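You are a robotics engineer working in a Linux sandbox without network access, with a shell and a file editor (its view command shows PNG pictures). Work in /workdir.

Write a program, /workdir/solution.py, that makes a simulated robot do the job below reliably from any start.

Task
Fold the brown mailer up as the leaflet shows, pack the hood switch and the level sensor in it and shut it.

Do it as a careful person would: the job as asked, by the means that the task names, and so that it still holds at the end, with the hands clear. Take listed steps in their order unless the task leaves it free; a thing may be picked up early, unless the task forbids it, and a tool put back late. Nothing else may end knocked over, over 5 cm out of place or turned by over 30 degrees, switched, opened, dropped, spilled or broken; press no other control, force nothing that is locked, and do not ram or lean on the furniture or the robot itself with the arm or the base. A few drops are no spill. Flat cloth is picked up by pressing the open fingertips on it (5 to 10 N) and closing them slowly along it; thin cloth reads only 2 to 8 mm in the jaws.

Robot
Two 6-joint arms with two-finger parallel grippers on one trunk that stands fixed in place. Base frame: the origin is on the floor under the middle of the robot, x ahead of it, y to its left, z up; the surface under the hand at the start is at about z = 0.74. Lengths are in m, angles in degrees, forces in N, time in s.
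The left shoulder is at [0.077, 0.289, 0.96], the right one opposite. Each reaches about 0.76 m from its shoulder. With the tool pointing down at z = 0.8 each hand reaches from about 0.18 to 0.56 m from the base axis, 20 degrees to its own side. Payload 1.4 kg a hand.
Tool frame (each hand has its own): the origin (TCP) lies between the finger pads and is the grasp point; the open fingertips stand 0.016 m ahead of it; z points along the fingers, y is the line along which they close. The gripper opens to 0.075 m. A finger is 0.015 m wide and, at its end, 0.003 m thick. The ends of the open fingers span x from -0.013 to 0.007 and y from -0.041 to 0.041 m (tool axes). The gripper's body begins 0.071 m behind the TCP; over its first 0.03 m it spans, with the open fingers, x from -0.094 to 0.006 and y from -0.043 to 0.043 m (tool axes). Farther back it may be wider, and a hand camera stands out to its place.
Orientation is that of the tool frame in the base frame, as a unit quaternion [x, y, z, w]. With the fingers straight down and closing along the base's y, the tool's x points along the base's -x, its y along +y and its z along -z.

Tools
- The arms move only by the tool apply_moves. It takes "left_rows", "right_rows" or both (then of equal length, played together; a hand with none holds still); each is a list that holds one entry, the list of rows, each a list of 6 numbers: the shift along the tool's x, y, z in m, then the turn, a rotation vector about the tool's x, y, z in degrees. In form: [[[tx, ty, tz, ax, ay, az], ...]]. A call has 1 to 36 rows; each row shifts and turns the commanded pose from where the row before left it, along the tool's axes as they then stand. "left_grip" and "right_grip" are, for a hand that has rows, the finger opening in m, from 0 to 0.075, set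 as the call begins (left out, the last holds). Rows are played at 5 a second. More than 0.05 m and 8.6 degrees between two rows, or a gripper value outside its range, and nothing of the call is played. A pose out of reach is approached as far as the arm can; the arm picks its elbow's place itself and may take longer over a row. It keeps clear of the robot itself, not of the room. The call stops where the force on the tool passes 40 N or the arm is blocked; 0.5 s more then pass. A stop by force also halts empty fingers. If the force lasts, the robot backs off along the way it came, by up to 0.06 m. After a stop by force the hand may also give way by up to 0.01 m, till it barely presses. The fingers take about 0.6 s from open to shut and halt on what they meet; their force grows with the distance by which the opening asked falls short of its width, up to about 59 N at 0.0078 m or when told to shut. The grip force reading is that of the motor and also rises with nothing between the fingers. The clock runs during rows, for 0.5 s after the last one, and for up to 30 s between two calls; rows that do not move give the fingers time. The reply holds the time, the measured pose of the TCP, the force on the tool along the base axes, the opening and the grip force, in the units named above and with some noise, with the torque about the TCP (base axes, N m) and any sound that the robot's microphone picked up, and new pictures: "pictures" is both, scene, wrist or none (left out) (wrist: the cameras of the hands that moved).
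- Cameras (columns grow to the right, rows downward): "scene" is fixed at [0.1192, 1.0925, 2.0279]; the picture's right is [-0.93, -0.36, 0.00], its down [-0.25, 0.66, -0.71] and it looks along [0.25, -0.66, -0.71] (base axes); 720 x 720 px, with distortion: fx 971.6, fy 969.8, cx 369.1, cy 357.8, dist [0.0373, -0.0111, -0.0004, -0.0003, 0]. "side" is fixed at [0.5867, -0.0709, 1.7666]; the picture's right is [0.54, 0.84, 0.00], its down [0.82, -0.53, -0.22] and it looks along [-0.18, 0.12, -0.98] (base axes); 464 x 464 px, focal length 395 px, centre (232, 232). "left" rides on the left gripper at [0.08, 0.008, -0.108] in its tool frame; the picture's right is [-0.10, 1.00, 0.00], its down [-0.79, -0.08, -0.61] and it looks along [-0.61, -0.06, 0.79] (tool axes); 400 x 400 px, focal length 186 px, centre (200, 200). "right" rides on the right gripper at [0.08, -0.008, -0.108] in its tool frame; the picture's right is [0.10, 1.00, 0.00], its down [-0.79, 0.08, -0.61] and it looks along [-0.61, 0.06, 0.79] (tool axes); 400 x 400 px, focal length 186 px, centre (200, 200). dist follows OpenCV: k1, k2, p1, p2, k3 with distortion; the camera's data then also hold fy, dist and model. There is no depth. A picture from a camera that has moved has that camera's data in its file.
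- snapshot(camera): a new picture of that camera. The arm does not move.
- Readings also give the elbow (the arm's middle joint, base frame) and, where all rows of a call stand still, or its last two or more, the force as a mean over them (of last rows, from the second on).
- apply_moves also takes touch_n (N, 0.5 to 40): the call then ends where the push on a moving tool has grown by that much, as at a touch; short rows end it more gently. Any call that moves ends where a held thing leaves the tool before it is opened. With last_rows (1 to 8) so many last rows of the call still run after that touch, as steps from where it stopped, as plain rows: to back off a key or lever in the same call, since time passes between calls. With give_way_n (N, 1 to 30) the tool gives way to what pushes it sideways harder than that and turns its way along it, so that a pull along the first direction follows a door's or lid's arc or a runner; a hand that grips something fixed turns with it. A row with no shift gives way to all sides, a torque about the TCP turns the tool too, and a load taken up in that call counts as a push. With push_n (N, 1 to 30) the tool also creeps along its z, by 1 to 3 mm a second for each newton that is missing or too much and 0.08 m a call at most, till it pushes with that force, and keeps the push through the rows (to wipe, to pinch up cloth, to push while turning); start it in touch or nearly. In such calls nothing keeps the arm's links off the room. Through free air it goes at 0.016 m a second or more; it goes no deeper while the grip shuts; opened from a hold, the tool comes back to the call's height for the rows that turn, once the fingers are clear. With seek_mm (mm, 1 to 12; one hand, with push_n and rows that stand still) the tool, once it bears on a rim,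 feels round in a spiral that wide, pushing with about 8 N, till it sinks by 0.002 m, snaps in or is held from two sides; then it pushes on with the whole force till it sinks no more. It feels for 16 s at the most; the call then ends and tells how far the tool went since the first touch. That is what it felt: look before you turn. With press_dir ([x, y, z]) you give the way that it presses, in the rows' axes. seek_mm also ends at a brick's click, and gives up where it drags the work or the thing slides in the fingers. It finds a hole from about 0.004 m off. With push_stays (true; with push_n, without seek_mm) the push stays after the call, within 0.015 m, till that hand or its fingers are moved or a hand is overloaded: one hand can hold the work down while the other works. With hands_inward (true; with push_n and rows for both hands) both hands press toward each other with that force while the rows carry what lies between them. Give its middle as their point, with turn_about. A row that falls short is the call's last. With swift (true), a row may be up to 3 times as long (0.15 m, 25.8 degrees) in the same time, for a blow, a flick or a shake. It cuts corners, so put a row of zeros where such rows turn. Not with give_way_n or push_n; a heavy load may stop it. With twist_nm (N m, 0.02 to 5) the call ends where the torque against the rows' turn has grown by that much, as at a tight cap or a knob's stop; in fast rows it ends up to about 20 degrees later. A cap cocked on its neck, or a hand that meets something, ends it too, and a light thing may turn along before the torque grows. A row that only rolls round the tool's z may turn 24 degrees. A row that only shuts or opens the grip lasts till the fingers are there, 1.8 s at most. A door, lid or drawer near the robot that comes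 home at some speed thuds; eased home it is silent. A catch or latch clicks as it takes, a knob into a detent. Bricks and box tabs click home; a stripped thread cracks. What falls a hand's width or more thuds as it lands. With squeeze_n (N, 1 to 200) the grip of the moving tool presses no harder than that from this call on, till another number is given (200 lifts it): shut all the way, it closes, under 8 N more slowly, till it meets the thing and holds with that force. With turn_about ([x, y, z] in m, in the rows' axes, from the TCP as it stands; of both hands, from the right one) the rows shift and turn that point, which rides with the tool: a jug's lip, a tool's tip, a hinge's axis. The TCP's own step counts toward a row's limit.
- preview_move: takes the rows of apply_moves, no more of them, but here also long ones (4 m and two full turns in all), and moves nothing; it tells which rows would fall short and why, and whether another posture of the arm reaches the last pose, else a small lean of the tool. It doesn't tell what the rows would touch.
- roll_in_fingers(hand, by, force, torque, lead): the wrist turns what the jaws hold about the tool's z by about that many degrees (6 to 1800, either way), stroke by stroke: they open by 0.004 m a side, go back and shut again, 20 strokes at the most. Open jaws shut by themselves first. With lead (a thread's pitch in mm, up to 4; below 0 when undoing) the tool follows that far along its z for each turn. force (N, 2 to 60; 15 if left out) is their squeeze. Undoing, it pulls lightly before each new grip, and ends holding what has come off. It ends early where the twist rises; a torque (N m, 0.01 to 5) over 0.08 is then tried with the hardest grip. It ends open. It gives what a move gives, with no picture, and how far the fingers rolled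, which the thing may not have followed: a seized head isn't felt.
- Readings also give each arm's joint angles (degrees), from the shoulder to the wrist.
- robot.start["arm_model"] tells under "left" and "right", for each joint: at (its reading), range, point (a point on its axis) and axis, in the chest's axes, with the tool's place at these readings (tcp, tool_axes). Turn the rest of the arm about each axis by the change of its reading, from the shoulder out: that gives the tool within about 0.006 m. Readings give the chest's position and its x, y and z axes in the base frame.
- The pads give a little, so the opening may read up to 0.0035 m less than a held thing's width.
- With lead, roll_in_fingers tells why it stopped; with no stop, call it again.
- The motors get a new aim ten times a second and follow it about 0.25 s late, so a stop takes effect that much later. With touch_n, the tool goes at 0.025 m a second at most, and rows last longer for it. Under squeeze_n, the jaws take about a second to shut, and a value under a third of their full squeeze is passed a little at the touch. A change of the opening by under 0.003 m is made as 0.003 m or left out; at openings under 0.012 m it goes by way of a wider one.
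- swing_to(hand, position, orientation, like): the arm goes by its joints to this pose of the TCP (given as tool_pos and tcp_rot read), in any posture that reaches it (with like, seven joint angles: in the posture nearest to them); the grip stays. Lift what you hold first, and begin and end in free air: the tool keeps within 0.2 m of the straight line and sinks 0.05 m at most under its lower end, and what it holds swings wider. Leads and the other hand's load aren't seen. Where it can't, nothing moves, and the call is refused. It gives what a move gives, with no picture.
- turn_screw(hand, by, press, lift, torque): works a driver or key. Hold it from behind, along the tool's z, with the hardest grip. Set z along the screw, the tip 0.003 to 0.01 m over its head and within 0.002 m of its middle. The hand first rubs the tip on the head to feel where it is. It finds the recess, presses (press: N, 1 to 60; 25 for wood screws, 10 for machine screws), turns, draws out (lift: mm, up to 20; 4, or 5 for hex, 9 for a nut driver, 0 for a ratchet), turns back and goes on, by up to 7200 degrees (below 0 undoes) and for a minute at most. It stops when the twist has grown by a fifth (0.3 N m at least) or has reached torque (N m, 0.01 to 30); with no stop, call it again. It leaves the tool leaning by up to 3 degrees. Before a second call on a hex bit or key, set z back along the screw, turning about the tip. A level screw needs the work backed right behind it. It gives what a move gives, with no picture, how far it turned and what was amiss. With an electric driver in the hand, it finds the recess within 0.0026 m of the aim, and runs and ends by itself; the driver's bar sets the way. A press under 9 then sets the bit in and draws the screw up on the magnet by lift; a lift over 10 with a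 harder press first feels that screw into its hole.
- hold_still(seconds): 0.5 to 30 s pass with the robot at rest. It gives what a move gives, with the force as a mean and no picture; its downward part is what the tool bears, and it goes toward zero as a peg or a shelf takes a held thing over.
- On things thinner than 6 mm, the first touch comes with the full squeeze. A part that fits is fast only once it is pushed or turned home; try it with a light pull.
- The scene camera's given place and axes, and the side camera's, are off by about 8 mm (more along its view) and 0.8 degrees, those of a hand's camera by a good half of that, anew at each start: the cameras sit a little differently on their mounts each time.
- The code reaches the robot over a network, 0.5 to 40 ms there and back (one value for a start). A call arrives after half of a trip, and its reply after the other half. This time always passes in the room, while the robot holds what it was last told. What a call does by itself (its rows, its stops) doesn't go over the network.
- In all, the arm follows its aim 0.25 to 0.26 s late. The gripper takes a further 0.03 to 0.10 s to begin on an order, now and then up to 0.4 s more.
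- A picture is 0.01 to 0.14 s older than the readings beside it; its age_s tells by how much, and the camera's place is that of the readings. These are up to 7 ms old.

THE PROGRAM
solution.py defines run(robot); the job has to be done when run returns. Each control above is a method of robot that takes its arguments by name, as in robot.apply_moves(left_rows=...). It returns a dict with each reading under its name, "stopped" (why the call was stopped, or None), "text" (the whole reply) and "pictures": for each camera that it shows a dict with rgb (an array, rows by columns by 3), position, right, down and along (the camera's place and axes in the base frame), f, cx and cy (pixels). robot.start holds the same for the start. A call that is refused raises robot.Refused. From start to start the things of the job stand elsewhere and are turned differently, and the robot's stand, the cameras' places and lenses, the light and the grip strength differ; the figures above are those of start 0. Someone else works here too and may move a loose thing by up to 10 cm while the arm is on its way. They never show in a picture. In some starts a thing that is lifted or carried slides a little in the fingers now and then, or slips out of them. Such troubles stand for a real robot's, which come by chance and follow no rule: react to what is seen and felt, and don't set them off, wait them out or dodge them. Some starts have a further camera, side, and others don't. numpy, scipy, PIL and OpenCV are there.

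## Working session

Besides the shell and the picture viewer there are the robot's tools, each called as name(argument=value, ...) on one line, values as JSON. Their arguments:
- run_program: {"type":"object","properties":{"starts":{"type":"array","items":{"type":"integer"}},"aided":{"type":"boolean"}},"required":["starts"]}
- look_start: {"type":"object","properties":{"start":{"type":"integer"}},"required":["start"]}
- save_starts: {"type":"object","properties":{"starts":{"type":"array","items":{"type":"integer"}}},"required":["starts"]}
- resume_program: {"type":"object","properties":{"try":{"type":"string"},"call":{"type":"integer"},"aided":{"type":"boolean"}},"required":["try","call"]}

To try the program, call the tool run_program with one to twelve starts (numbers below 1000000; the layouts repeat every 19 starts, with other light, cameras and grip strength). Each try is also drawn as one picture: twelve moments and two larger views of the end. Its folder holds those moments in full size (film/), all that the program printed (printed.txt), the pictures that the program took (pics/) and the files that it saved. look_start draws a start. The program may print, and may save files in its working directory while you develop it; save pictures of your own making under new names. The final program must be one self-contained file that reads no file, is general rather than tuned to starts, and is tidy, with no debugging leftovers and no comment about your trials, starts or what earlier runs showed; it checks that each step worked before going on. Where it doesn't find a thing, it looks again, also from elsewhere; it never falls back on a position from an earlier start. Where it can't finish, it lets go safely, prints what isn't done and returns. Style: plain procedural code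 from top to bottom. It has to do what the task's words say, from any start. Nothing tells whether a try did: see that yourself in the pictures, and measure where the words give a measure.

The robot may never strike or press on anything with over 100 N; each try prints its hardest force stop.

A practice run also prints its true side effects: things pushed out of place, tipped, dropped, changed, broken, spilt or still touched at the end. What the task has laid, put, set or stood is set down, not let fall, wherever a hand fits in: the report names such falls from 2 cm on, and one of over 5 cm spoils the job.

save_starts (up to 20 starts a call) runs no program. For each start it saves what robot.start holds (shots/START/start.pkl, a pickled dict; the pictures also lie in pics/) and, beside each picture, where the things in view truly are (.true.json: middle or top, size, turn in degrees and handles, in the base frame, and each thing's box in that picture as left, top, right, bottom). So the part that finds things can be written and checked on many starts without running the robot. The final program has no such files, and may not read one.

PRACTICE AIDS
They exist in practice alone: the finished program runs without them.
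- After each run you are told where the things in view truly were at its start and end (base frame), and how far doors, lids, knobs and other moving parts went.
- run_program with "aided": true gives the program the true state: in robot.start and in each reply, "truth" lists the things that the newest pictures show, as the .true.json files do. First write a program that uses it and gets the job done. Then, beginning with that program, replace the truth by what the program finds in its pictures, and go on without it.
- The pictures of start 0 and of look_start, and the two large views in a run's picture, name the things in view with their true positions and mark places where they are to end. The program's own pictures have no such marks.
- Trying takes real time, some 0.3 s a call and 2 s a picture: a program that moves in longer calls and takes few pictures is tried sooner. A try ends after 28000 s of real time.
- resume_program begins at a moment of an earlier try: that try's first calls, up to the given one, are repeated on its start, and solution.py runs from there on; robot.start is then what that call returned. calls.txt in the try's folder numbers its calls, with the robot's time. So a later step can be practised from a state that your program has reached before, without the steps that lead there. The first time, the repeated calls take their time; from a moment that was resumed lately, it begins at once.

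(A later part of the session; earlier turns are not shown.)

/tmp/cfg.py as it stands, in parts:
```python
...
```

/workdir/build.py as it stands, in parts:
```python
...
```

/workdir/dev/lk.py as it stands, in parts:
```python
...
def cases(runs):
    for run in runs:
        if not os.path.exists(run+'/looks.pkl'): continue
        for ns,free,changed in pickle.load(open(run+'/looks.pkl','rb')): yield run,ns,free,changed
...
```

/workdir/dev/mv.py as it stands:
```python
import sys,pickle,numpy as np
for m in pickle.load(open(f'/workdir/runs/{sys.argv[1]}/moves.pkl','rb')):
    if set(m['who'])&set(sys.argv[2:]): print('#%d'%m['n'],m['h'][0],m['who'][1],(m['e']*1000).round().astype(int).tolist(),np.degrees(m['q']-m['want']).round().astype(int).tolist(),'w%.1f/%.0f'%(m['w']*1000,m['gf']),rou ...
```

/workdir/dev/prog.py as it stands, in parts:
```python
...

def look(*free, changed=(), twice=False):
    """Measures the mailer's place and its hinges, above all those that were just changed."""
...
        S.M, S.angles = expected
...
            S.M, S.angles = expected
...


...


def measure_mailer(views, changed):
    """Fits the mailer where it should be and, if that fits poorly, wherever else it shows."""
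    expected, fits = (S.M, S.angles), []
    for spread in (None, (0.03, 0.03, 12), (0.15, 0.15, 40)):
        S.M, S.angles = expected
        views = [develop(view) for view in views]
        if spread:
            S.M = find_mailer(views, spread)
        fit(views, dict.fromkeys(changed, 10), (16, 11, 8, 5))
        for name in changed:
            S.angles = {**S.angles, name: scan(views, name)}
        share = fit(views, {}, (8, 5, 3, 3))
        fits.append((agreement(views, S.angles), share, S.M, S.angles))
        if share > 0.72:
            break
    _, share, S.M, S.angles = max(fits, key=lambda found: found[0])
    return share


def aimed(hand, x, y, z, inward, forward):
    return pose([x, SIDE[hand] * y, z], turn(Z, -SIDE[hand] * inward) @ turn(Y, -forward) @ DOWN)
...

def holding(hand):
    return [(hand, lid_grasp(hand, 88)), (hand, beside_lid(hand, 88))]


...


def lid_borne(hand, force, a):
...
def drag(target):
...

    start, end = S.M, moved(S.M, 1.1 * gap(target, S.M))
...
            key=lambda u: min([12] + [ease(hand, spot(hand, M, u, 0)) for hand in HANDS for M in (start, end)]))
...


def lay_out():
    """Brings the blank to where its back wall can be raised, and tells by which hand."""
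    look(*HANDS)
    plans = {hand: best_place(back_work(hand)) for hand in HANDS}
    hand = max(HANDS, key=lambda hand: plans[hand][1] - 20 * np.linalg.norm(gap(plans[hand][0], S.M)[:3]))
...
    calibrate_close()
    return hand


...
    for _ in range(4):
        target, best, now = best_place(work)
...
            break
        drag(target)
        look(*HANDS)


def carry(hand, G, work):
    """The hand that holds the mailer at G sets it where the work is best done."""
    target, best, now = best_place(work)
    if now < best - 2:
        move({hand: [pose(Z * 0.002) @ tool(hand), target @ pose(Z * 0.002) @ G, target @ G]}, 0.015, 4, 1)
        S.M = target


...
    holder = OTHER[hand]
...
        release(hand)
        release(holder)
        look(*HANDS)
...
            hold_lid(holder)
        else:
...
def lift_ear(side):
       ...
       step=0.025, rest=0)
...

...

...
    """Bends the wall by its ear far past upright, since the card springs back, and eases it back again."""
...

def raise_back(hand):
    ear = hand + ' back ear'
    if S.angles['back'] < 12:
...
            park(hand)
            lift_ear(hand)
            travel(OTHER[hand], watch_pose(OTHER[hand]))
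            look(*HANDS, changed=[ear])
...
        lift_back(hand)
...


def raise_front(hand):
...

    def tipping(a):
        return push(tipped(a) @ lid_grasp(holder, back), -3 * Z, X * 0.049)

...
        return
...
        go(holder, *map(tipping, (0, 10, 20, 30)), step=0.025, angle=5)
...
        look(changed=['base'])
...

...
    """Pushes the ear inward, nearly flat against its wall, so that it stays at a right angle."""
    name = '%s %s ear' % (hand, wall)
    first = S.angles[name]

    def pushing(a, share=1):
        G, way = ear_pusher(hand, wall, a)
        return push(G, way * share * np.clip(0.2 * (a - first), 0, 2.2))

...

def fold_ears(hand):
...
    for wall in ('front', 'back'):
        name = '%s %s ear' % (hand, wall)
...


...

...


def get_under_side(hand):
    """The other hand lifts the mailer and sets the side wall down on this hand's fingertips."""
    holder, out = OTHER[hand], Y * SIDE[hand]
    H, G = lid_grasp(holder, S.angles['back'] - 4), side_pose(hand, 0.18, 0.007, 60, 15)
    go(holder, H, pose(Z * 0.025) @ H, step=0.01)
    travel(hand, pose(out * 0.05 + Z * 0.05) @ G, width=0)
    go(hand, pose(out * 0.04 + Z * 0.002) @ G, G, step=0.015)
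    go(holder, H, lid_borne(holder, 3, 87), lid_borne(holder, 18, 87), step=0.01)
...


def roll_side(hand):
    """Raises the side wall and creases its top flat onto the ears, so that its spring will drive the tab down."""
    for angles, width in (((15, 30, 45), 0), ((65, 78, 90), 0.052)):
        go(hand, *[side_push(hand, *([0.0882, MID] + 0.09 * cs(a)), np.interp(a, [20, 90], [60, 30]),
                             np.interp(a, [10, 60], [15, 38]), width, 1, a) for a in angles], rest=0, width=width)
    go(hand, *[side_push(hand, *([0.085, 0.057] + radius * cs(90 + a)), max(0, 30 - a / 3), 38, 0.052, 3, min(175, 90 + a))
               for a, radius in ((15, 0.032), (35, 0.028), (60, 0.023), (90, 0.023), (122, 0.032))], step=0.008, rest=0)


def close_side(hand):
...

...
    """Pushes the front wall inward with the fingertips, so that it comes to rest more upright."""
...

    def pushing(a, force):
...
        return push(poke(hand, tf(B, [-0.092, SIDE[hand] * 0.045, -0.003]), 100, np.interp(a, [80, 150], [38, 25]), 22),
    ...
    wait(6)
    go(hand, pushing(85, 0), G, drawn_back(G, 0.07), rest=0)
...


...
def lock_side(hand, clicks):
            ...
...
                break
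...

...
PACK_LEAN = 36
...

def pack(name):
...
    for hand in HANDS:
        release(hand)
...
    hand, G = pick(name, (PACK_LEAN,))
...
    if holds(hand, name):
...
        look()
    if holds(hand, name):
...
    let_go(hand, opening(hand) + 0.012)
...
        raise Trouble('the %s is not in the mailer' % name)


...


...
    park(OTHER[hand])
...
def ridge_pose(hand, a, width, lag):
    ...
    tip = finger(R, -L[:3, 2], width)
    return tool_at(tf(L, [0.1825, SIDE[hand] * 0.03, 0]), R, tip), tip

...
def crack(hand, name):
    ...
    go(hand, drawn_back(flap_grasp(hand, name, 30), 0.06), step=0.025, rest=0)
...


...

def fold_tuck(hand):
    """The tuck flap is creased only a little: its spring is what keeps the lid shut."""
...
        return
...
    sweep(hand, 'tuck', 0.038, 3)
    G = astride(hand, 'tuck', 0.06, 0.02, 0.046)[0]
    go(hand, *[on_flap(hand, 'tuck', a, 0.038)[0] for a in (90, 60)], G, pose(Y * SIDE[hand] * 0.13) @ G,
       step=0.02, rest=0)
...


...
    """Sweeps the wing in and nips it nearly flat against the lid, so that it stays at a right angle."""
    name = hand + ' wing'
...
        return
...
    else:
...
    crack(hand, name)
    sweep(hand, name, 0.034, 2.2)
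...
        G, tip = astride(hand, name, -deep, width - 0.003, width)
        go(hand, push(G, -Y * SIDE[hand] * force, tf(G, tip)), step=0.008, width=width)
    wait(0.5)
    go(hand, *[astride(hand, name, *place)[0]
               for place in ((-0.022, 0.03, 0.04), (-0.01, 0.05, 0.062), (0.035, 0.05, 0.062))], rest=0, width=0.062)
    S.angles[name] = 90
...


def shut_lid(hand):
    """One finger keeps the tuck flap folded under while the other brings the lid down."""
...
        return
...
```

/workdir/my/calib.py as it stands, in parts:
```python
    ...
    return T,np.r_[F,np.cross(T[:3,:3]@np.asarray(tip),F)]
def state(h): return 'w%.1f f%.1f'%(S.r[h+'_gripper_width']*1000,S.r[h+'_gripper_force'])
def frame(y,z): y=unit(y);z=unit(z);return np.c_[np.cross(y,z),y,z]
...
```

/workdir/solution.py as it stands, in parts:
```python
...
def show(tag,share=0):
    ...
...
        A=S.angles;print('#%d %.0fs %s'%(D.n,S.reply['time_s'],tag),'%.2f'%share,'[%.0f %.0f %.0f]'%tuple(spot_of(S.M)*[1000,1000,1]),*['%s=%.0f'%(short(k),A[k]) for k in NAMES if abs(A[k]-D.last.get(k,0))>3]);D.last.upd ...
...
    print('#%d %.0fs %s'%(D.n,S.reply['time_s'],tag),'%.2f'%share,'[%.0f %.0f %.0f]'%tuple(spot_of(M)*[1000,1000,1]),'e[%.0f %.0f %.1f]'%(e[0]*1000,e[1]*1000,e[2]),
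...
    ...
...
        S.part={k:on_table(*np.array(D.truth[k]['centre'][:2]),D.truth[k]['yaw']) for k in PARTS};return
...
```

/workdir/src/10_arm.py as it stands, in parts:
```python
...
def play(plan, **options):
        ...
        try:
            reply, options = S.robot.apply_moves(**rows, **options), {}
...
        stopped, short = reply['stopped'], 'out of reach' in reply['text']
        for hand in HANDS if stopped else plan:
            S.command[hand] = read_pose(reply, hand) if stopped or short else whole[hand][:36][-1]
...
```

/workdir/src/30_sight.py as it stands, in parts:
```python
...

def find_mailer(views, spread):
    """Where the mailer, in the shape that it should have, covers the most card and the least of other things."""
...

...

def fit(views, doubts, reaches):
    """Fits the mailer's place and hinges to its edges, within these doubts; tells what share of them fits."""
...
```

```bash
cd /workdir && cp -r src /tmp/src_bak1 && PYTHONPATH=dev python - <<'E'
from ed import *
# ---- arms
sub("""        reply, options = S.robot.apply_moves(**rows, **options), {}
""","""        try:
            reply, options = S.robot.apply_moves(**rows, **options), {}
        except S.robot.Refused as refusal:
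            raise Trouble(str(refusal))
""")
sub("[doubts.get(name, 1 if name == 'base' else 3) for name in NAMES]","[doubts.get(name, 0.4 if name in S.fixed else 3) for name in NAMES]")
# ---- looking
redef('''
def look(*free, changed=(), twice=False):
    """Measures the mailer's place and its hinges, above all those that were just changed."""
    expected = S.M, S.angles
    if measure_mailer(views_of(free, twice), changed) < 0.55:
        S.M, S.angles = expected
        if measure_mailer(views_of(free, True), changed) < 0.45:
            S.M, S.angles = expected
            raise Trouble('the mailer does not look as it should')


def expect(name, least):
    if S.angles[name] < least:
        raise Trouble('the hinge "%s" stands at only %.0f degrees' % (name, S.angles[name]))


def survey():
    """Finds the blank, the table, the leaflet and the parts, and learns how the arms and their cameras are off."""
    S.brown, S.angles, S.fixed, views = {}, dict.fromkeys(NAMES, 0.0), {'base'}, []
    for stations in (((0.26, 0.2, 0.98, 0, 0), (0.32, 0.16, 1.04, 0, 25), (0.31, 0.36, 1.0, -20, 18)),
                     ((0.33, 0.3, 1.0, 40, 10), (0.4, 0.2, 1.02, 20, 25))):
        views = learn_brown(views + tour([[aimed(hand, *station) for hand in HANDS] for station in stations]))
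        for hand in HANDS:
            adjust(hand, 0 * USUAL_ERRORS)
            seat_camera(hand, [develop(view) for view in views if view.camera == hand])
        S.M = on_table(0.36, 0.0, 0)
        S.M = find_mailer([develop(view) for view in views[:4] + views[6:]], (0.2, 0.3, 70))
        share = calibrate(views, (45, 35, 25, 18, 12, 8, 5, 3))
        S.table = find_table([develop(view) for view in views])
        S.leaflet, plain = find_leaflet(views)
        if share > 0.7 and plain > 1.5:
            S.part = {name: max([spot_part(name, view) for view in views], key=lambda find: find[0])[1] for name in PARTS}
            return
    raise Trouble('the mailer and its leaflet were not found')
''')
sub("find_mailer(views, spread)[0]","find_mailer(views, spread)")
sub("""    best, covered = search(score, spot_of(S.M), spread)
    return on_table(*best), covered""","""    return on_table(*search(score, spot_of(S.M), spread)[0])""")
# ---- planning
redef('''
def lay_out():
    """Brings the blank to where its back wall can be raised, and tells by which hand."""
    look(*HANDS)
    plans = {hand: best_place(back_work(hand)) for hand in HANDS}
    hand = max(HANDS, key=lambda hand: plans[hand][1] - 20 * np.linalg.norm(gap(plans[hand][0], S.M)[:3]))
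    slide(back_work(hand), 2.5)
    calibrate_close()
    return hand


def slide(work, slack):
    """Drags the blank until its place is, within this slack, the best for the work."""
    for _ in range(4):
        target, best, now = best_place(work)
        if now > best - slack:
            break
        drag(target)
        look(*HANDS)


def carry(hand, G, work):
    """The hand that holds the mailer at G sets it where the work is best done."""
    target, best, now = best_place(work)
    if now < best - 2:
        move({hand: [pose(Z * 0.002) @ tool(hand), target @ pose(Z * 0.002) @ G, target @ G]}, 0.015, 4, 1)
        S.M = target


def steady(hand, how, work, force=12):
    """The other hand holds the mailer down by its lid or its side wall, where this hand's work is best done."""
    holder = OTHER[hand]
    if S.holds[holder] != how or S.holds[hand]:
        release(hand)
        release(holder)
        look(*HANDS)
        if how == 'lid':
            hold_lid(holder)
        else:
            hold_side(holder)
    borne = lid_borne(holder, force, 91 if 'back' in S.fixed else 88) if how == 'lid' else side_borne(holder, force)
    carry(holder, borne[0], work)
    go(holder, borne)
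    S.angles['back'] = max(S.angles['back'], 88)
    look(hand)
''')
sub("    u = max((0, 0.075, 0.15),","    u = max((0, 0.075, 0.15) if max(S.angles.values()) < 8 else (0,),")
# ---- walls
redef('''
def raise_back(hand):
    ear = hand + ' back ear'
    if S.angles['back'] < 12:
        slide(back_work(hand), 6)
        if S.angles[ear] < 10:
            park(hand)
            lift_ear(hand)
            travel(OTHER[hand], watch_pose(OTHER[hand]))
            look(*HANDS, changed=[ear])
            expect(ear, 7)
        lift_back(hand)
        look(hand, changed=['back'])
        expect('back', 12)
    if S.angles['back'] < 70:
        if min(ease(who, S.M @ G) for who, G in bend_work(hand)) < 4:
            slide(bend_work(hand), 5)
        start = max(42, S.angles['back'])
        pinch_ear(hand, 'back', start, np.interp(start, [42, 70], [26, 10]), 0, 0.04)
        bend(hand, 'back', start, 0)
        S.angles[hand + ' wing'] = -24
        look(hand, changed=['back', hand + ' wing'])
        expect('back', 70)


def raise_front(hand):
    """The hand on the lid tips the mailer, so that the other can take the flat front wall by an ear."""
    holder, back, tilt = OTHER[hand], S.angles['back'], 0

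    def tipping(a):
        return push(tipped(a) @ lid_grasp(holder, back), -3 * Z, X * 0.049)

    if S.angles['front'] > 70:
        return
    steady(hand, 'lid', front_work(hand), 8)
    if S.angles['front'] < 30:
        go(holder, *map(tipping, (0, 10, 20, 30)), step=0.025, angle=5)
        S.angles.update(base=22, back=back - 7)
        look(changed=['base'])
        expect('base', 12)
        tilt = S.angles['base']
    start = max(48, S.angles['front'])
    pinch_ear(hand, 'front', start, 0, tilt, 0.05)
    go(holder, *[tipping(a) for a in (20, 10) if tilt], lid_borne(holder, 14, back + 2), step=0.025)
    S.angles.update(base=0, back=back + 5)
    bend(hand, 'front', start, tilt)
    look(hand, changed=['front'])
    expect('front', 70)
''')
sub("def bend(hand, wall, start, top, tilt):","def bend(hand, wall, start, tilt, top=151):")
sub(", 'base': 0})","})")
sub("S.angles[side + ' back ear'] = 18","S.angles[side + ' back ear'] = 14")
# ---- sides
sub("def fold_ear(hand, wall, top=165):","def push_ear(hand, wall, top=165):")
redef('''
def fold_ears(hand):
    steady(hand, 'lid', side_work(hand))
    for wall in ('front', 'back'):
        name = '%s %s ear' % (hand, wall)
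        if S.angles[name] < 75:
            push_ear(hand, wall)
            look(hand, changed=[name], twice=True)
            expect(name, 75)


def catch_side(hand):
    """Stands up again a side wall that is creased but has sprung open."""
    def outside(v, z, outward):
        return side_pose(hand, v, z, outward, 38, -0.056)

    travel(hand, outside(0.18, 0.07, 50), width=0.056)
    go(hand, outside(0.15, 0.022, 50), outside(0.115, 0.024, 50), push(outside(0.091, 0.034, 45), -3 * Y * SIDE[hand]))
    go(hand, push(outside(0.091, 0.036, 0), -2 * Y * SIDE[hand] - 2 * Z), step=0.008, rest=0)


def lock_side(hand, clicks):
    """The jaws loosely keep the tab over its slot while the palm presses on the wall's top until the tab clicks."""
    G = deep_pose(hand, 0.013, 0.0095)
    go(hand, pose(Z * 0.006) @ G, step=0.004, rest=4, width=0.014)
    for width in (0.0094, 0.0088, 0.0102, 0.008):
        grip(hand, width, 4)
        for force in (10, 16, 21, 26):
            go(hand, push(G, -force * Z, tf(G, PALM)), step=0.003, rest=2)
            if S.reply[hand + '_contact_force'][2] > (18 if S.clicks > clicks else 28):
                break
        go(hand, local(hand))
        go(hand, pose(Z * 0.006) @ G, step=0.004, rest=4, width=0.014)
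        if S.clicks > clicks:
            break
    let_go(hand, 0.026)
    go(hand, side_pose(hand, 0.086, 0.07, 0), step=0.02, rest=0)


def side_hinges(hand):
    return [hand + ' outer', hand + ' top', hand + ' inner']


def fold_side(hand):
    holder, (outer, top, inner) = OTHER[hand], side_hinges(hand)
    clicks, stood = S.clicks, S.angles[outer] > 83
    steady(hand, 'lid', side_work(hand))
    if S.angles['front'] < 84:
        press_front(hand)
        look(hand, changed=['front'])
    if S.angles[top] + S.angles[inner] < 60:
        get_under_side(hand)
        look()
        go(holder, lid_borne(holder, 18, 87))
        roll_side(hand)
    else:
        go(holder, lid_borne(holder, 18, 87))
        catch_side(hand)
    S.angles.update({outer: 90, top: 90, inner: 90})
    close_side(hand)
    lock_side(hand, clicks)
    look(hand, changed=[outer])
    expect(outer, 83)
    if S.clicks == clicks and not stood:
        raise Trouble('the tab of the %s side wall has not clicked' % hand)
    locked = {outer: 89.5, top: 90.5, inner: 89, hand + ' front ear': 89.5, hand + ' back ear': 89.5, 'front': 89.5, 'back': 91}
    S.angles.update(locked)
    S.fixed.update(locked)


def close_side(hand):
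    """Closes the jaws low down on the doubled wall, so that its tab slides over the base to the slot."""
    for width, z, force in ((0.038, 0.024, 1.5), (0.029, 0.017, 1.5), (0.019, 0.014, 0), (0.003, 0.014, 0)):
        go(hand, push(deep_pose(hand, z, max(width, 0.009), 44), -force * Z), step=0.008, rest=3, width=width)
        if tf(local(hand), TIP)[2] > z + 0.022:
            raise Trouble('the %s side wall does not roll over' % hand)
''')
sub("def press_wall(hand, wall, top):","def press_front(hand, top=95):")
sub("""    first = S.angles[wall]

    def pushing(a, force):
        B = panel(wall, {wall: a})""","""    first = S.angles['front']

    def pushing(a, force):
        B = panel('front', {'front': a})""")
sub("""    go(hand, pushing(85, 0), G, drawn_back(G, 0.07), rest=0)
""","""    go(hand, pushing(85, 0), G, drawn_back(G, 0.07), rest=0)
    S.angles['front'] = 87
""")
sub("""lid_borne(holder, 3, 90), lid_borne(holder, 18, 92), step=0.01)
""","""lid_borne(holder, 3, 87), lid_borne(holder, 18, 87), step=0.01)
    S.angles.update({name: max(S.angles[name], a) for name, a in zip(side_hinges(hand), (7, 4, 4))})
""")
# ---- parts
drop('packed')
redef('''
def pack(name):
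    """Sets the part down in the mailer, beside whatever lies there already."""
    work = [(hand, over_floor(SIDE[hand] * 0.035, z)) for hand in HANDS for z in (0, 0.08)]
    if min(ease(hand, S.M @ G) for hand, G in work) < 4:
        steady('left', 'lid', work + holding('right'))
    for hand in HANDS:
        release(hand)
    before = S.packed
    hand, G = pick(name, (PACK_LEAN,))
    v = SIDE[hand] * 0.033 if not len(before) else np.clip(before.mean() - np.copysign(0.064, before.mean()), -0.038, 0.038)
    beside = pose(-X * 0.02) @ over_floor(SIDE[hand] * 0.18, 0.012)
    look(OTHER[hand])
    S.holds[hand] = 'part'
    go(hand, inv(S.M) @ S.part[name] @ pose(Z * 0.012) @ G, beside, step=0.025)
    if holds(hand, name):
        go(hand, pose(Z * 0.066) @ beside, over_floor(v, 0.078), step=0.03)
        look()
    if holds(hand, name):
        go(hand, over_floor(v, 0.07), over_floor(v, 0))
    S.part[name] = pose(tool(hand)[:3, 3] * [1, 1, 0] + Z * TABLE)
    S.holds[hand] = None
    let_go(hand, opening(hand) + 0.012)
    go(hand, pose([-0.004, 0, 0.09]) @ local(hand), step=0.025, rest=0)
    S.packed = labels_inside(hand)
    if len(S.packed) < len(before) + 130:
        S.packed = before
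        raise Trouble('the %s is not in the mailer' % name)


def over_floor(v, z):
    return pose([-0.002 - z / 20, v, CARD + z]) @ part_grasp(180, PACK_LEAN)


def labels_inside(hand):
    """Looks into the mailer; tells how far to the left each pale patch of 2 by 2 mm on its floor lies."""
    park(OTHER[hand])
    go(hand, poke(hand, [-0.025, -SIDE[hand] * 0.03, 0.12], 100, 12, 5), step=0.04, angle=8, rest=2, width=0.075)
    view = snap(hand)
    measure_mailer([view], ())
    floor = table_grid(np.arange(-0.04, 0.04, 0.002), np.arange(-0.07, 0.07, 0.002), 0.019 - TABLE)
    hue, light, clear = [sample(layer, pixels(view, tf(S.M, floor))) for layer in (view.hue, view.light, view.clear)]
    return floor[(hue < S.brown[hand] - 0.2) & (light > np.percentile(light, 30)) & (clear > 0.5), 1]
''')
sub("""# name: the width that the jaws read, the turn of the grip from the long axis, and the place in the mailer
PARTS = {'hood switch': (0.0295, 0, 0.034), 'level sensor': (0.0464, 28, -0.03)}""","""# name: the width that the jaws read, and the turn of the grip from the long axis
PARTS = {'hood switch': (0.0295, 0), 'level sensor': (0.0464, 28)}""")
# ---- lid
redef('''
def fold_tuck(hand):
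    """The tuck flap is creased only a little: its spring is what keeps the lid shut."""
    if S.angles['tuck'] > 50:
        return
    steady(hand, 'lid', first_flaps_work(hand))
    crack(hand, 'tuck')
    sweep(hand, 'tuck', 0.038, 3)
    G = astride(hand, 'tuck', 0.06, 0.02, 0.046)[0]
    go(hand, *[on_flap(hand, 'tuck', a, 0.038)[0] for a in (90, 60)], G, pose(Y * SIDE[hand] * 0.13) @ G,
       step=0.02, rest=0)
    S.angles['tuck'] = 62
    look(hand, changed=['tuck'])
    expect('tuck', 50)


def fold_wing(hand):
    """Sweeps the wing in and nips it nearly flat against the lid, so that it stays at a right angle."""
    name = hand + ' wing'
    if S.angles[name] > 85:
        return
    if S.angles[OTHER[hand] + ' wing'] < 15:
        steady(hand, 'lid', first_flaps_work(hand))
    else:
        steady(hand, 'side', last_flaps_work(hand))
    crack(hand, name)
    sweep(hand, name, 0.034, 2.2)
    for deep, width, force in ((0.02, 0.034, 1.5), (0.023, 0.025, 1.1), (0.025, 0.016, 0.7), (0.025, 0.011, 0)):
        G, tip = astride(hand, name, -deep, width - 0.003, width)
        go(hand, push(G, -Y * SIDE[hand] * force, tf(G, tip)), step=0.008, width=width)
    wait(0.5)
    go(hand, *[astride(hand, name, *place)[0]
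               for place in ((-0.022, 0.03, 0.04), (-0.01, 0.05, 0.062), (0.035, 0.05, 0.062))], rest=0, width=0.062)
    S.angles[name] = 90
    look(hand, changed=[name], twice=True)
    expect(name, 85)


def shut_work(hand):
    pass


def first_flaps_work(hand):
    return flap_work(hand, 'tuck') + flap_work(hand, hand + ' wing') + holding(OTHER[hand]) + holding_side(hand)


def last_flaps_work(hand):
    return (flap_work(hand, hand + ' wing') + holding_side(OTHER[hand])
            + [(hand, ridge_pose(hand, a, 0.03, lag)[0]) for a, lag in ((0, 0), (54, 0), (70, 16), (90, 90))])


def shut_lid(hand):
    """One finger keeps the tuck flap folded under while the other brings the lid down."""
    if S.angles['lid'] > 84:
        return
    steady(hand, 'side', last_flaps_work(hand), 8)
    lid, tuck, extra = S.angles['lid'], S.angles['tuck'], 0

    def folding(a, down):
        G, tip = on_flap(hand, 'tuck', a, 0.034, 0.044)
        return push(G, -Z * down, tf(G, tip))

    def closing(a, width, lag, down, forward=0):
        G, tip = ridge_pose(hand, a, width, lag)
        return push(G, -Z * down - X * forward, tf(G, tip * [1, min(1, a / 30 - 1), 1]))

    def missing(G, tip):
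        return (tf(local(hand), tip)[2] - tf(G, tip)[2]) / compliance(hand, tip)[2, 2]

    G = folding(tuck - 12, 0)[0]
    travel(hand, pose(Y * SIDE[hand] * 0.05 + Z * 0.04) @ G, pose(Z * 0.025) @ G, width=0.044)
    go(hand, G, *map(folding, np.linspace(tuck, 115, 5), np.linspace(0, 1.2, 5)), step=0.008)
    down = 1.2 + 0.8 * missing(*on_flap(hand, 'tuck', 115, 0.034, 0.044))
    go(hand, folding(118, down))
    go(hand, closing(lid, 0.031, 0, down), rest=2, width=0.031)
    go(hand, *[closing(a, 0.031, 0, 1.4, f) for a, f in ((5, 1), (10, 2), (15, 2), (18, 1), (20, 0.3))], step=0.008)
    release(OTHER[hand])
    S.angles['lid'] = 50
    for a in (30, 39, 47, 54, 60, 65, 68, 69):
        lag, width = max(0, a - 56), 0.031 if a < 54 else 0.026
        go(hand, closing(a, width, lag, 1 + a / 35 + extra), step=0.008, width=width if a == 54 else None)
        extra += 0.5 * missing(*ridge_pose(hand, a, width, lag))
    for a, lag, down in ((72, 50, 3), (82, 72, 3.5), (90, 90, 4), (90, 90, 8), (90, 90, 12)):
        go(hand, closing(a, 0.042, lag, down + min(extra, 4)), step=0.006, rest=2, width=0.042)
    wait(5)
    G = ridge_pose(hand, 88, 0.042, 88)[0]
    go(hand, G, pose(Z * 0.01) @ G, pose(Z * 0.06) @ G)
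    S.angles.update(lid=90, tuck=90)
    wait(4)
    look(*HANDS, changed=['lid'])
    expect('lid', 84)
''')
drop('shut_work')
sub("[0.181, SIDE[hand] * 0.03, 0]","[0.1825, SIDE[hand] * 0.03, 0]")
sub("""    first = S.angles[name]
    G = flap_grasp(hand, name, first)
""","""    first = S.angles[name]
    if first > 15:
        return
    G = flap_grasp(hand, name, first)
""")
sub("""    S.angles[name] = 26
""","""    S.angles[name] = 25
    look(hand, changed=[name])
    expect(name, 15)
""")
redef('''
def holding(hand):
    return [(hand, lid_grasp(hand, 88)), (hand, beside_lid(hand, 88))]


def holding_side(hand):
    return [(hand, side_grasp(hand)), (hand, pose([-0.02, 0, 0.04]) @ side_grasp(hand))]
''')
E
cat > src/90_run.py <<'E'
# ---------------------------------------------------------------- the job

def back_off(hand):
    """Sets down or lets go of whatever the hand has, and draws the hand clear."""
    T = tool(hand)
    if S.holds[hand] == 'part':
        S.holds[hand] = None
        move({hand: [pose(Z * (TABLE + 0.006 - tf(T, TIP)[2])) @ T]}, 0.012, rest=1)
    if S.holds[hand]:
        release(hand)
    else:
        T = tool(hand)
        move({hand: [T]})
        let_go(hand, opening(hand) + 0.02)
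        if T[2, 3] < TABLE + 0.2:
            move({hand: [pose(Z * 0.01) @ drawn_back(T, 0.035), pose(Z * 0.06) @ drawn_back(T, 0.05)]}, 0.02)


def clear_hands():
    for hand in sorted(HANDS, key=lambda hand: S.holds[hand] in ('lid', 'side')):
        for way_out in (back_off, back_off, park):
            try:
                way_out(hand)
                break
            except Trouble as trouble:
                print('the %s hand is hindered: %s' % (hand, trouble))


def insist(step, *what, hinges=()):
    """Does a step; if that fails, the hands back off, look how the mailer and these hinges stand, and try again."""
    for tries_left in (4, 3, 2, 1, 0):
        try:
            if tries_left < 4 and step is not survey:
                S.angles['base'] = 0
                look(*HANDS, changed=2 * list(hinges), twice=True)
            return step(*what)
        except Trouble as trouble:
            if not tries_left:
                raise
            print('trying again, since', trouble)
            clear_hands()


def fold_mailer():
    for name in PARTS:
        insist(set_aside, name)
    first = insist(lay_out)
    insist(raise_back, first, hinges=['back', first + ' back ear'])
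    insist(raise_front, first, hinges=['back', 'front', first + ' front ear'])
    for hand in (first, OTHER[first]):
        insist(fold_ears, hand, hinges=[hand + ' front ear', hand + ' back ear'])
    for hand in (OTHER[first], first):
        insist(fold_side, hand, hinges=side_hinges(hand))


def shut_mailer():
    first = OTHER[nearer_hand(S.M[:3, 3])]
    insist(fold_tuck, first, hinges=['lid', 'tuck'])
    for hand in (first, OTHER[first]):
        insist(fold_wing, hand, hinges=['lid', hand + ' wing'])
    insist(shut_lid, OTHER[first], hinges=['lid', 'tuck'])


def run(robot):
    begin(robot)
    undone = ['folding the mailer'] + ['packing the ' + name for name in PARTS] + ['shutting the mailer']
    try:
        insist(survey)
        fold_mailer()
        undone.pop(0)
        S.packed = np.zeros(0)
        for name in PARTS:
            insist(pack, name)
            undone.pop(0)
        shut_mailer()
        print('The mailer is folded, packed and shut.')
    except Trouble as trouble:
        clear_hands()
        print('Not done: %s, since %s.' % (', '.join(undone), trouble))
E
cat > dev/m1.py <<'E'
import sys
def show(tag,share=0):
    if D.dry: return
    if not D.truth:
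        A=S.angles;print('#%d %.0fs %s'%(D.n,S.reply['time_s'],tag),'%.2f'%share,'[%.0f %.0f %.0f]'%tuple(spot_of(S.M)*[1000,1000,1]),*['%s=%.0f'%(short(k),A[k]) for k in NAMES if abs(A[k]-D.last.get(k,0))>3]);D.last.update(A);return
    M,A=truth_state();e=spot_of(inv(M)@S.M);A={k:a for k,a in A.items() if k=='base' or D.truth[TRUE[k]]['n']>=D.n-3}
    print('#%d %.0fs %s'%(D.n,S.reply['time_s'],tag),'%.2f'%share,'[%.0f %.0f %.0f]'%tuple(spot_of(M)*[1000,1000,1]),'e[%.0f %.0f %.1f]'%(e[0]*1000,e[1]*1000,e[2]),
      *['%s=%.0f/%.0f'%(short(k),A[k],S.angles[k]) for k in NAMES if k in A and (abs(A[k]-D.last.get(k,0))>2.5 or abs(A[k]-S.angles[k])>4)]);D.last.update(A)
D.last={};FROM=None;LAST=None;TRACE=();D.moves=[];D.kept={};BEFORE={}
def stack():
    f=sys._getframe(2);names=[]
    while f: names.append(f.f_code.co_name);f=f.f_back
    return names
_measure=measure_mailer
def measure_mailer(views,changed):
    if D.dry: return 1
    D.log.append(([v.n for v in views],[v.camera for v in views if v.shaky==1],changed));pickle.dump(D.log,open('looks.pkl','wb'))
    share=_measure(views,changed);show(','.join(map(short,changed)),share);return share
_play=play
def play(plan,**options):
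    names=stack()
    try: _play(plan,**options)
    finally:
        if set(names)&set(TRACE) and not D.dry:
            h=list(plan)[0];snap(h);M,A=truth_state();G=inv(M)@tool(h);w=opening(h)
            print('  #%d'%D.n,h[0],*[str((tf(G,[.004,s*w/2,.016])*1000).round().astype(int).tolist()).replace(',','') for s in(-1,1)][:2 if w>.015 else 1],'L%.0f'%np.degrees(np.arccos(-G[2,2])),'w%.1f/%.0f'%(w*1000,S.reply[h+'_gripper_force']),'F',*np.round(S.reply[h+'_contact_force']@M[:3,:3]).astype(int),S.reply.get('heard') or '',
              *['%s=%.0f'%(short(k),A[k]) for k in NAMES if k in A and abs(A[k]-D.last.get(k,0))>1.5]);D.last.update({k:A[k] for k in A if abs(A[k]-D.last.get(k,0))>1.5})
_move=move
def move(ways,*a,**k):
    ways={h:list(w) for h,w in ways.items()};before=dict(S.read);_move(ways,*a,**k)
    if D.dry: return
    for h,w in ways.items():
        T=w[-1][0] if isinstance(w[-1],tuple) else w[-1];q=reading_for(h,T)
        D.moves.append(dict(n=D.n,h=h,who=stack()[:3],want=q-sag(q),q=joints(h),before=before[h],lag=S.lag[h],load=S.load[h],e=tf(tool(h),TIP)-tf(T,TIP),w=opening(h),gf=S.reply[h+'_gripper_force'],F=S.reply[h+'_contact_force'],clicks=S.clicks))
    pickle.dump(D.moves,open('moves.pkl','wb'))
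_insist=insist;_begin=begin;_run=run
class Enough(Exception): pass
def insist(step,*what,hinges=()):
    global FROM
    name=step.__name__.split('_')[-1]+''.join(w[0] for w in what)
    if FROM:
        if name!=FROM.split('/')[-1]: return S.kept[name]
        restore(D.robot,FROM+'.pkl');FROM=None;D.last=dict(S.angles)
    checkpoint(name);D.stage=name
    if not D.dry: print('--',name,D.n)
    if name in BEFORE: BEFORE[name]()
    if D.dry and name=='survey':
        vars(S).update({k:v for k,v in pickle.load(open('/tmp/S%d.pkl'%(D.start%19+19),'rb')).items() if k in('table','leaflet','M','angles','brown')});S.brown=dict(left=.5,right=.5);S.fixed={'base'}
        S.part={k:on_table(*np.array(D.truth[k]['centre'][:2]),D.truth[k]['yaw']) for k in PARTS};return
    S.kept[name]=_insist(step,*what,hinges=hinges)
    if step is pack and not D.dry: print('labels',len(S.packed),round(S.packed.mean(),3))
    if name==LAST: raise Enough
    return S.kept[name]
def begin(robot):
    D.robot=robot
    if FROM: restore(robot,FROM+'.pkl')
    else: _begin(Proxy(robot));S.kept={}
def run(robot):
    try: _run(robot)
    except Enough: pass
    finally:
        if not D.dry:
            L=open('log.txt').read().split('\n');_print(*[l[:130] for l in L[:-2] if l.startswith('trying') or 'STOP' in l],L[-2][:160],sep='\n')
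E
cat > b.sh <<'E'
#!/bin/bash
# b.sh [run/stage] [trace names] [last stage] [python]
cd /workdir
{ echo "TRACE='$2'.split()"; [ -n "$1" ] && echo "FROM='${1%/*}/st/${1##*/}'"; [ -n "$3" ] && echo "LAST='$3'"; echo "$4"; } > /tmp/cfg.py
python build.py dev/m1.py /tmp/cfg.py && python -c "
import pickle,sys,solution
if '$1': print('resume call',pickle.load(open('runs/${1%/*}/st/${1##*/}.pkl','rb'))[1])"
E
sed -i "s/^    P.spot_part=.*/    P.spot_part=lambda name,v:(1,P.S.part[name]);P.pixels=lambda v,p:p;P.sample=lambda im,p:im(p);_s=P.snap;P.snap=lambda c:P.SimpleNamespace(camera=c,hue=lambda p:1.*(abs(p[...,1]-.03)>.02+.05*bool(len(P.S.packed))),light=lambda p:p[...,0],clear=lambda p:p[...,0]*0+1)/" dev/dry.py
./b.sh "" "" && python dev/dry.py 0 5 17
```

```text
start 0
The mailer is folded, packed and shut.
635s out:drag[26, 75, 28, 222, 217] packl:pack[19, 76, 34, 229, 239]
start 5
The mailer is folded, packed and shut.
637s out:drag[30, 19, 27, 224, 176] packl:pack[19, 41, 28, 226, 159]
start 17
trying again, since the left hand cannot reach a pose
trying again, since the hood switch is not in the mailer
trying again, since the hood switch is not in the mailer
trying again, since the hood switch is not in the mailer
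Not done: packing the hood switch, packing the level sensor, shutting the mailer, since the hood switch is not in the mailer.
611s asideh:park[2, 103, 172, 329, 219] out:drag[28, 37, 29, 225, 136] earsl:push_ear[17, 22, 96, 447, -4]
```

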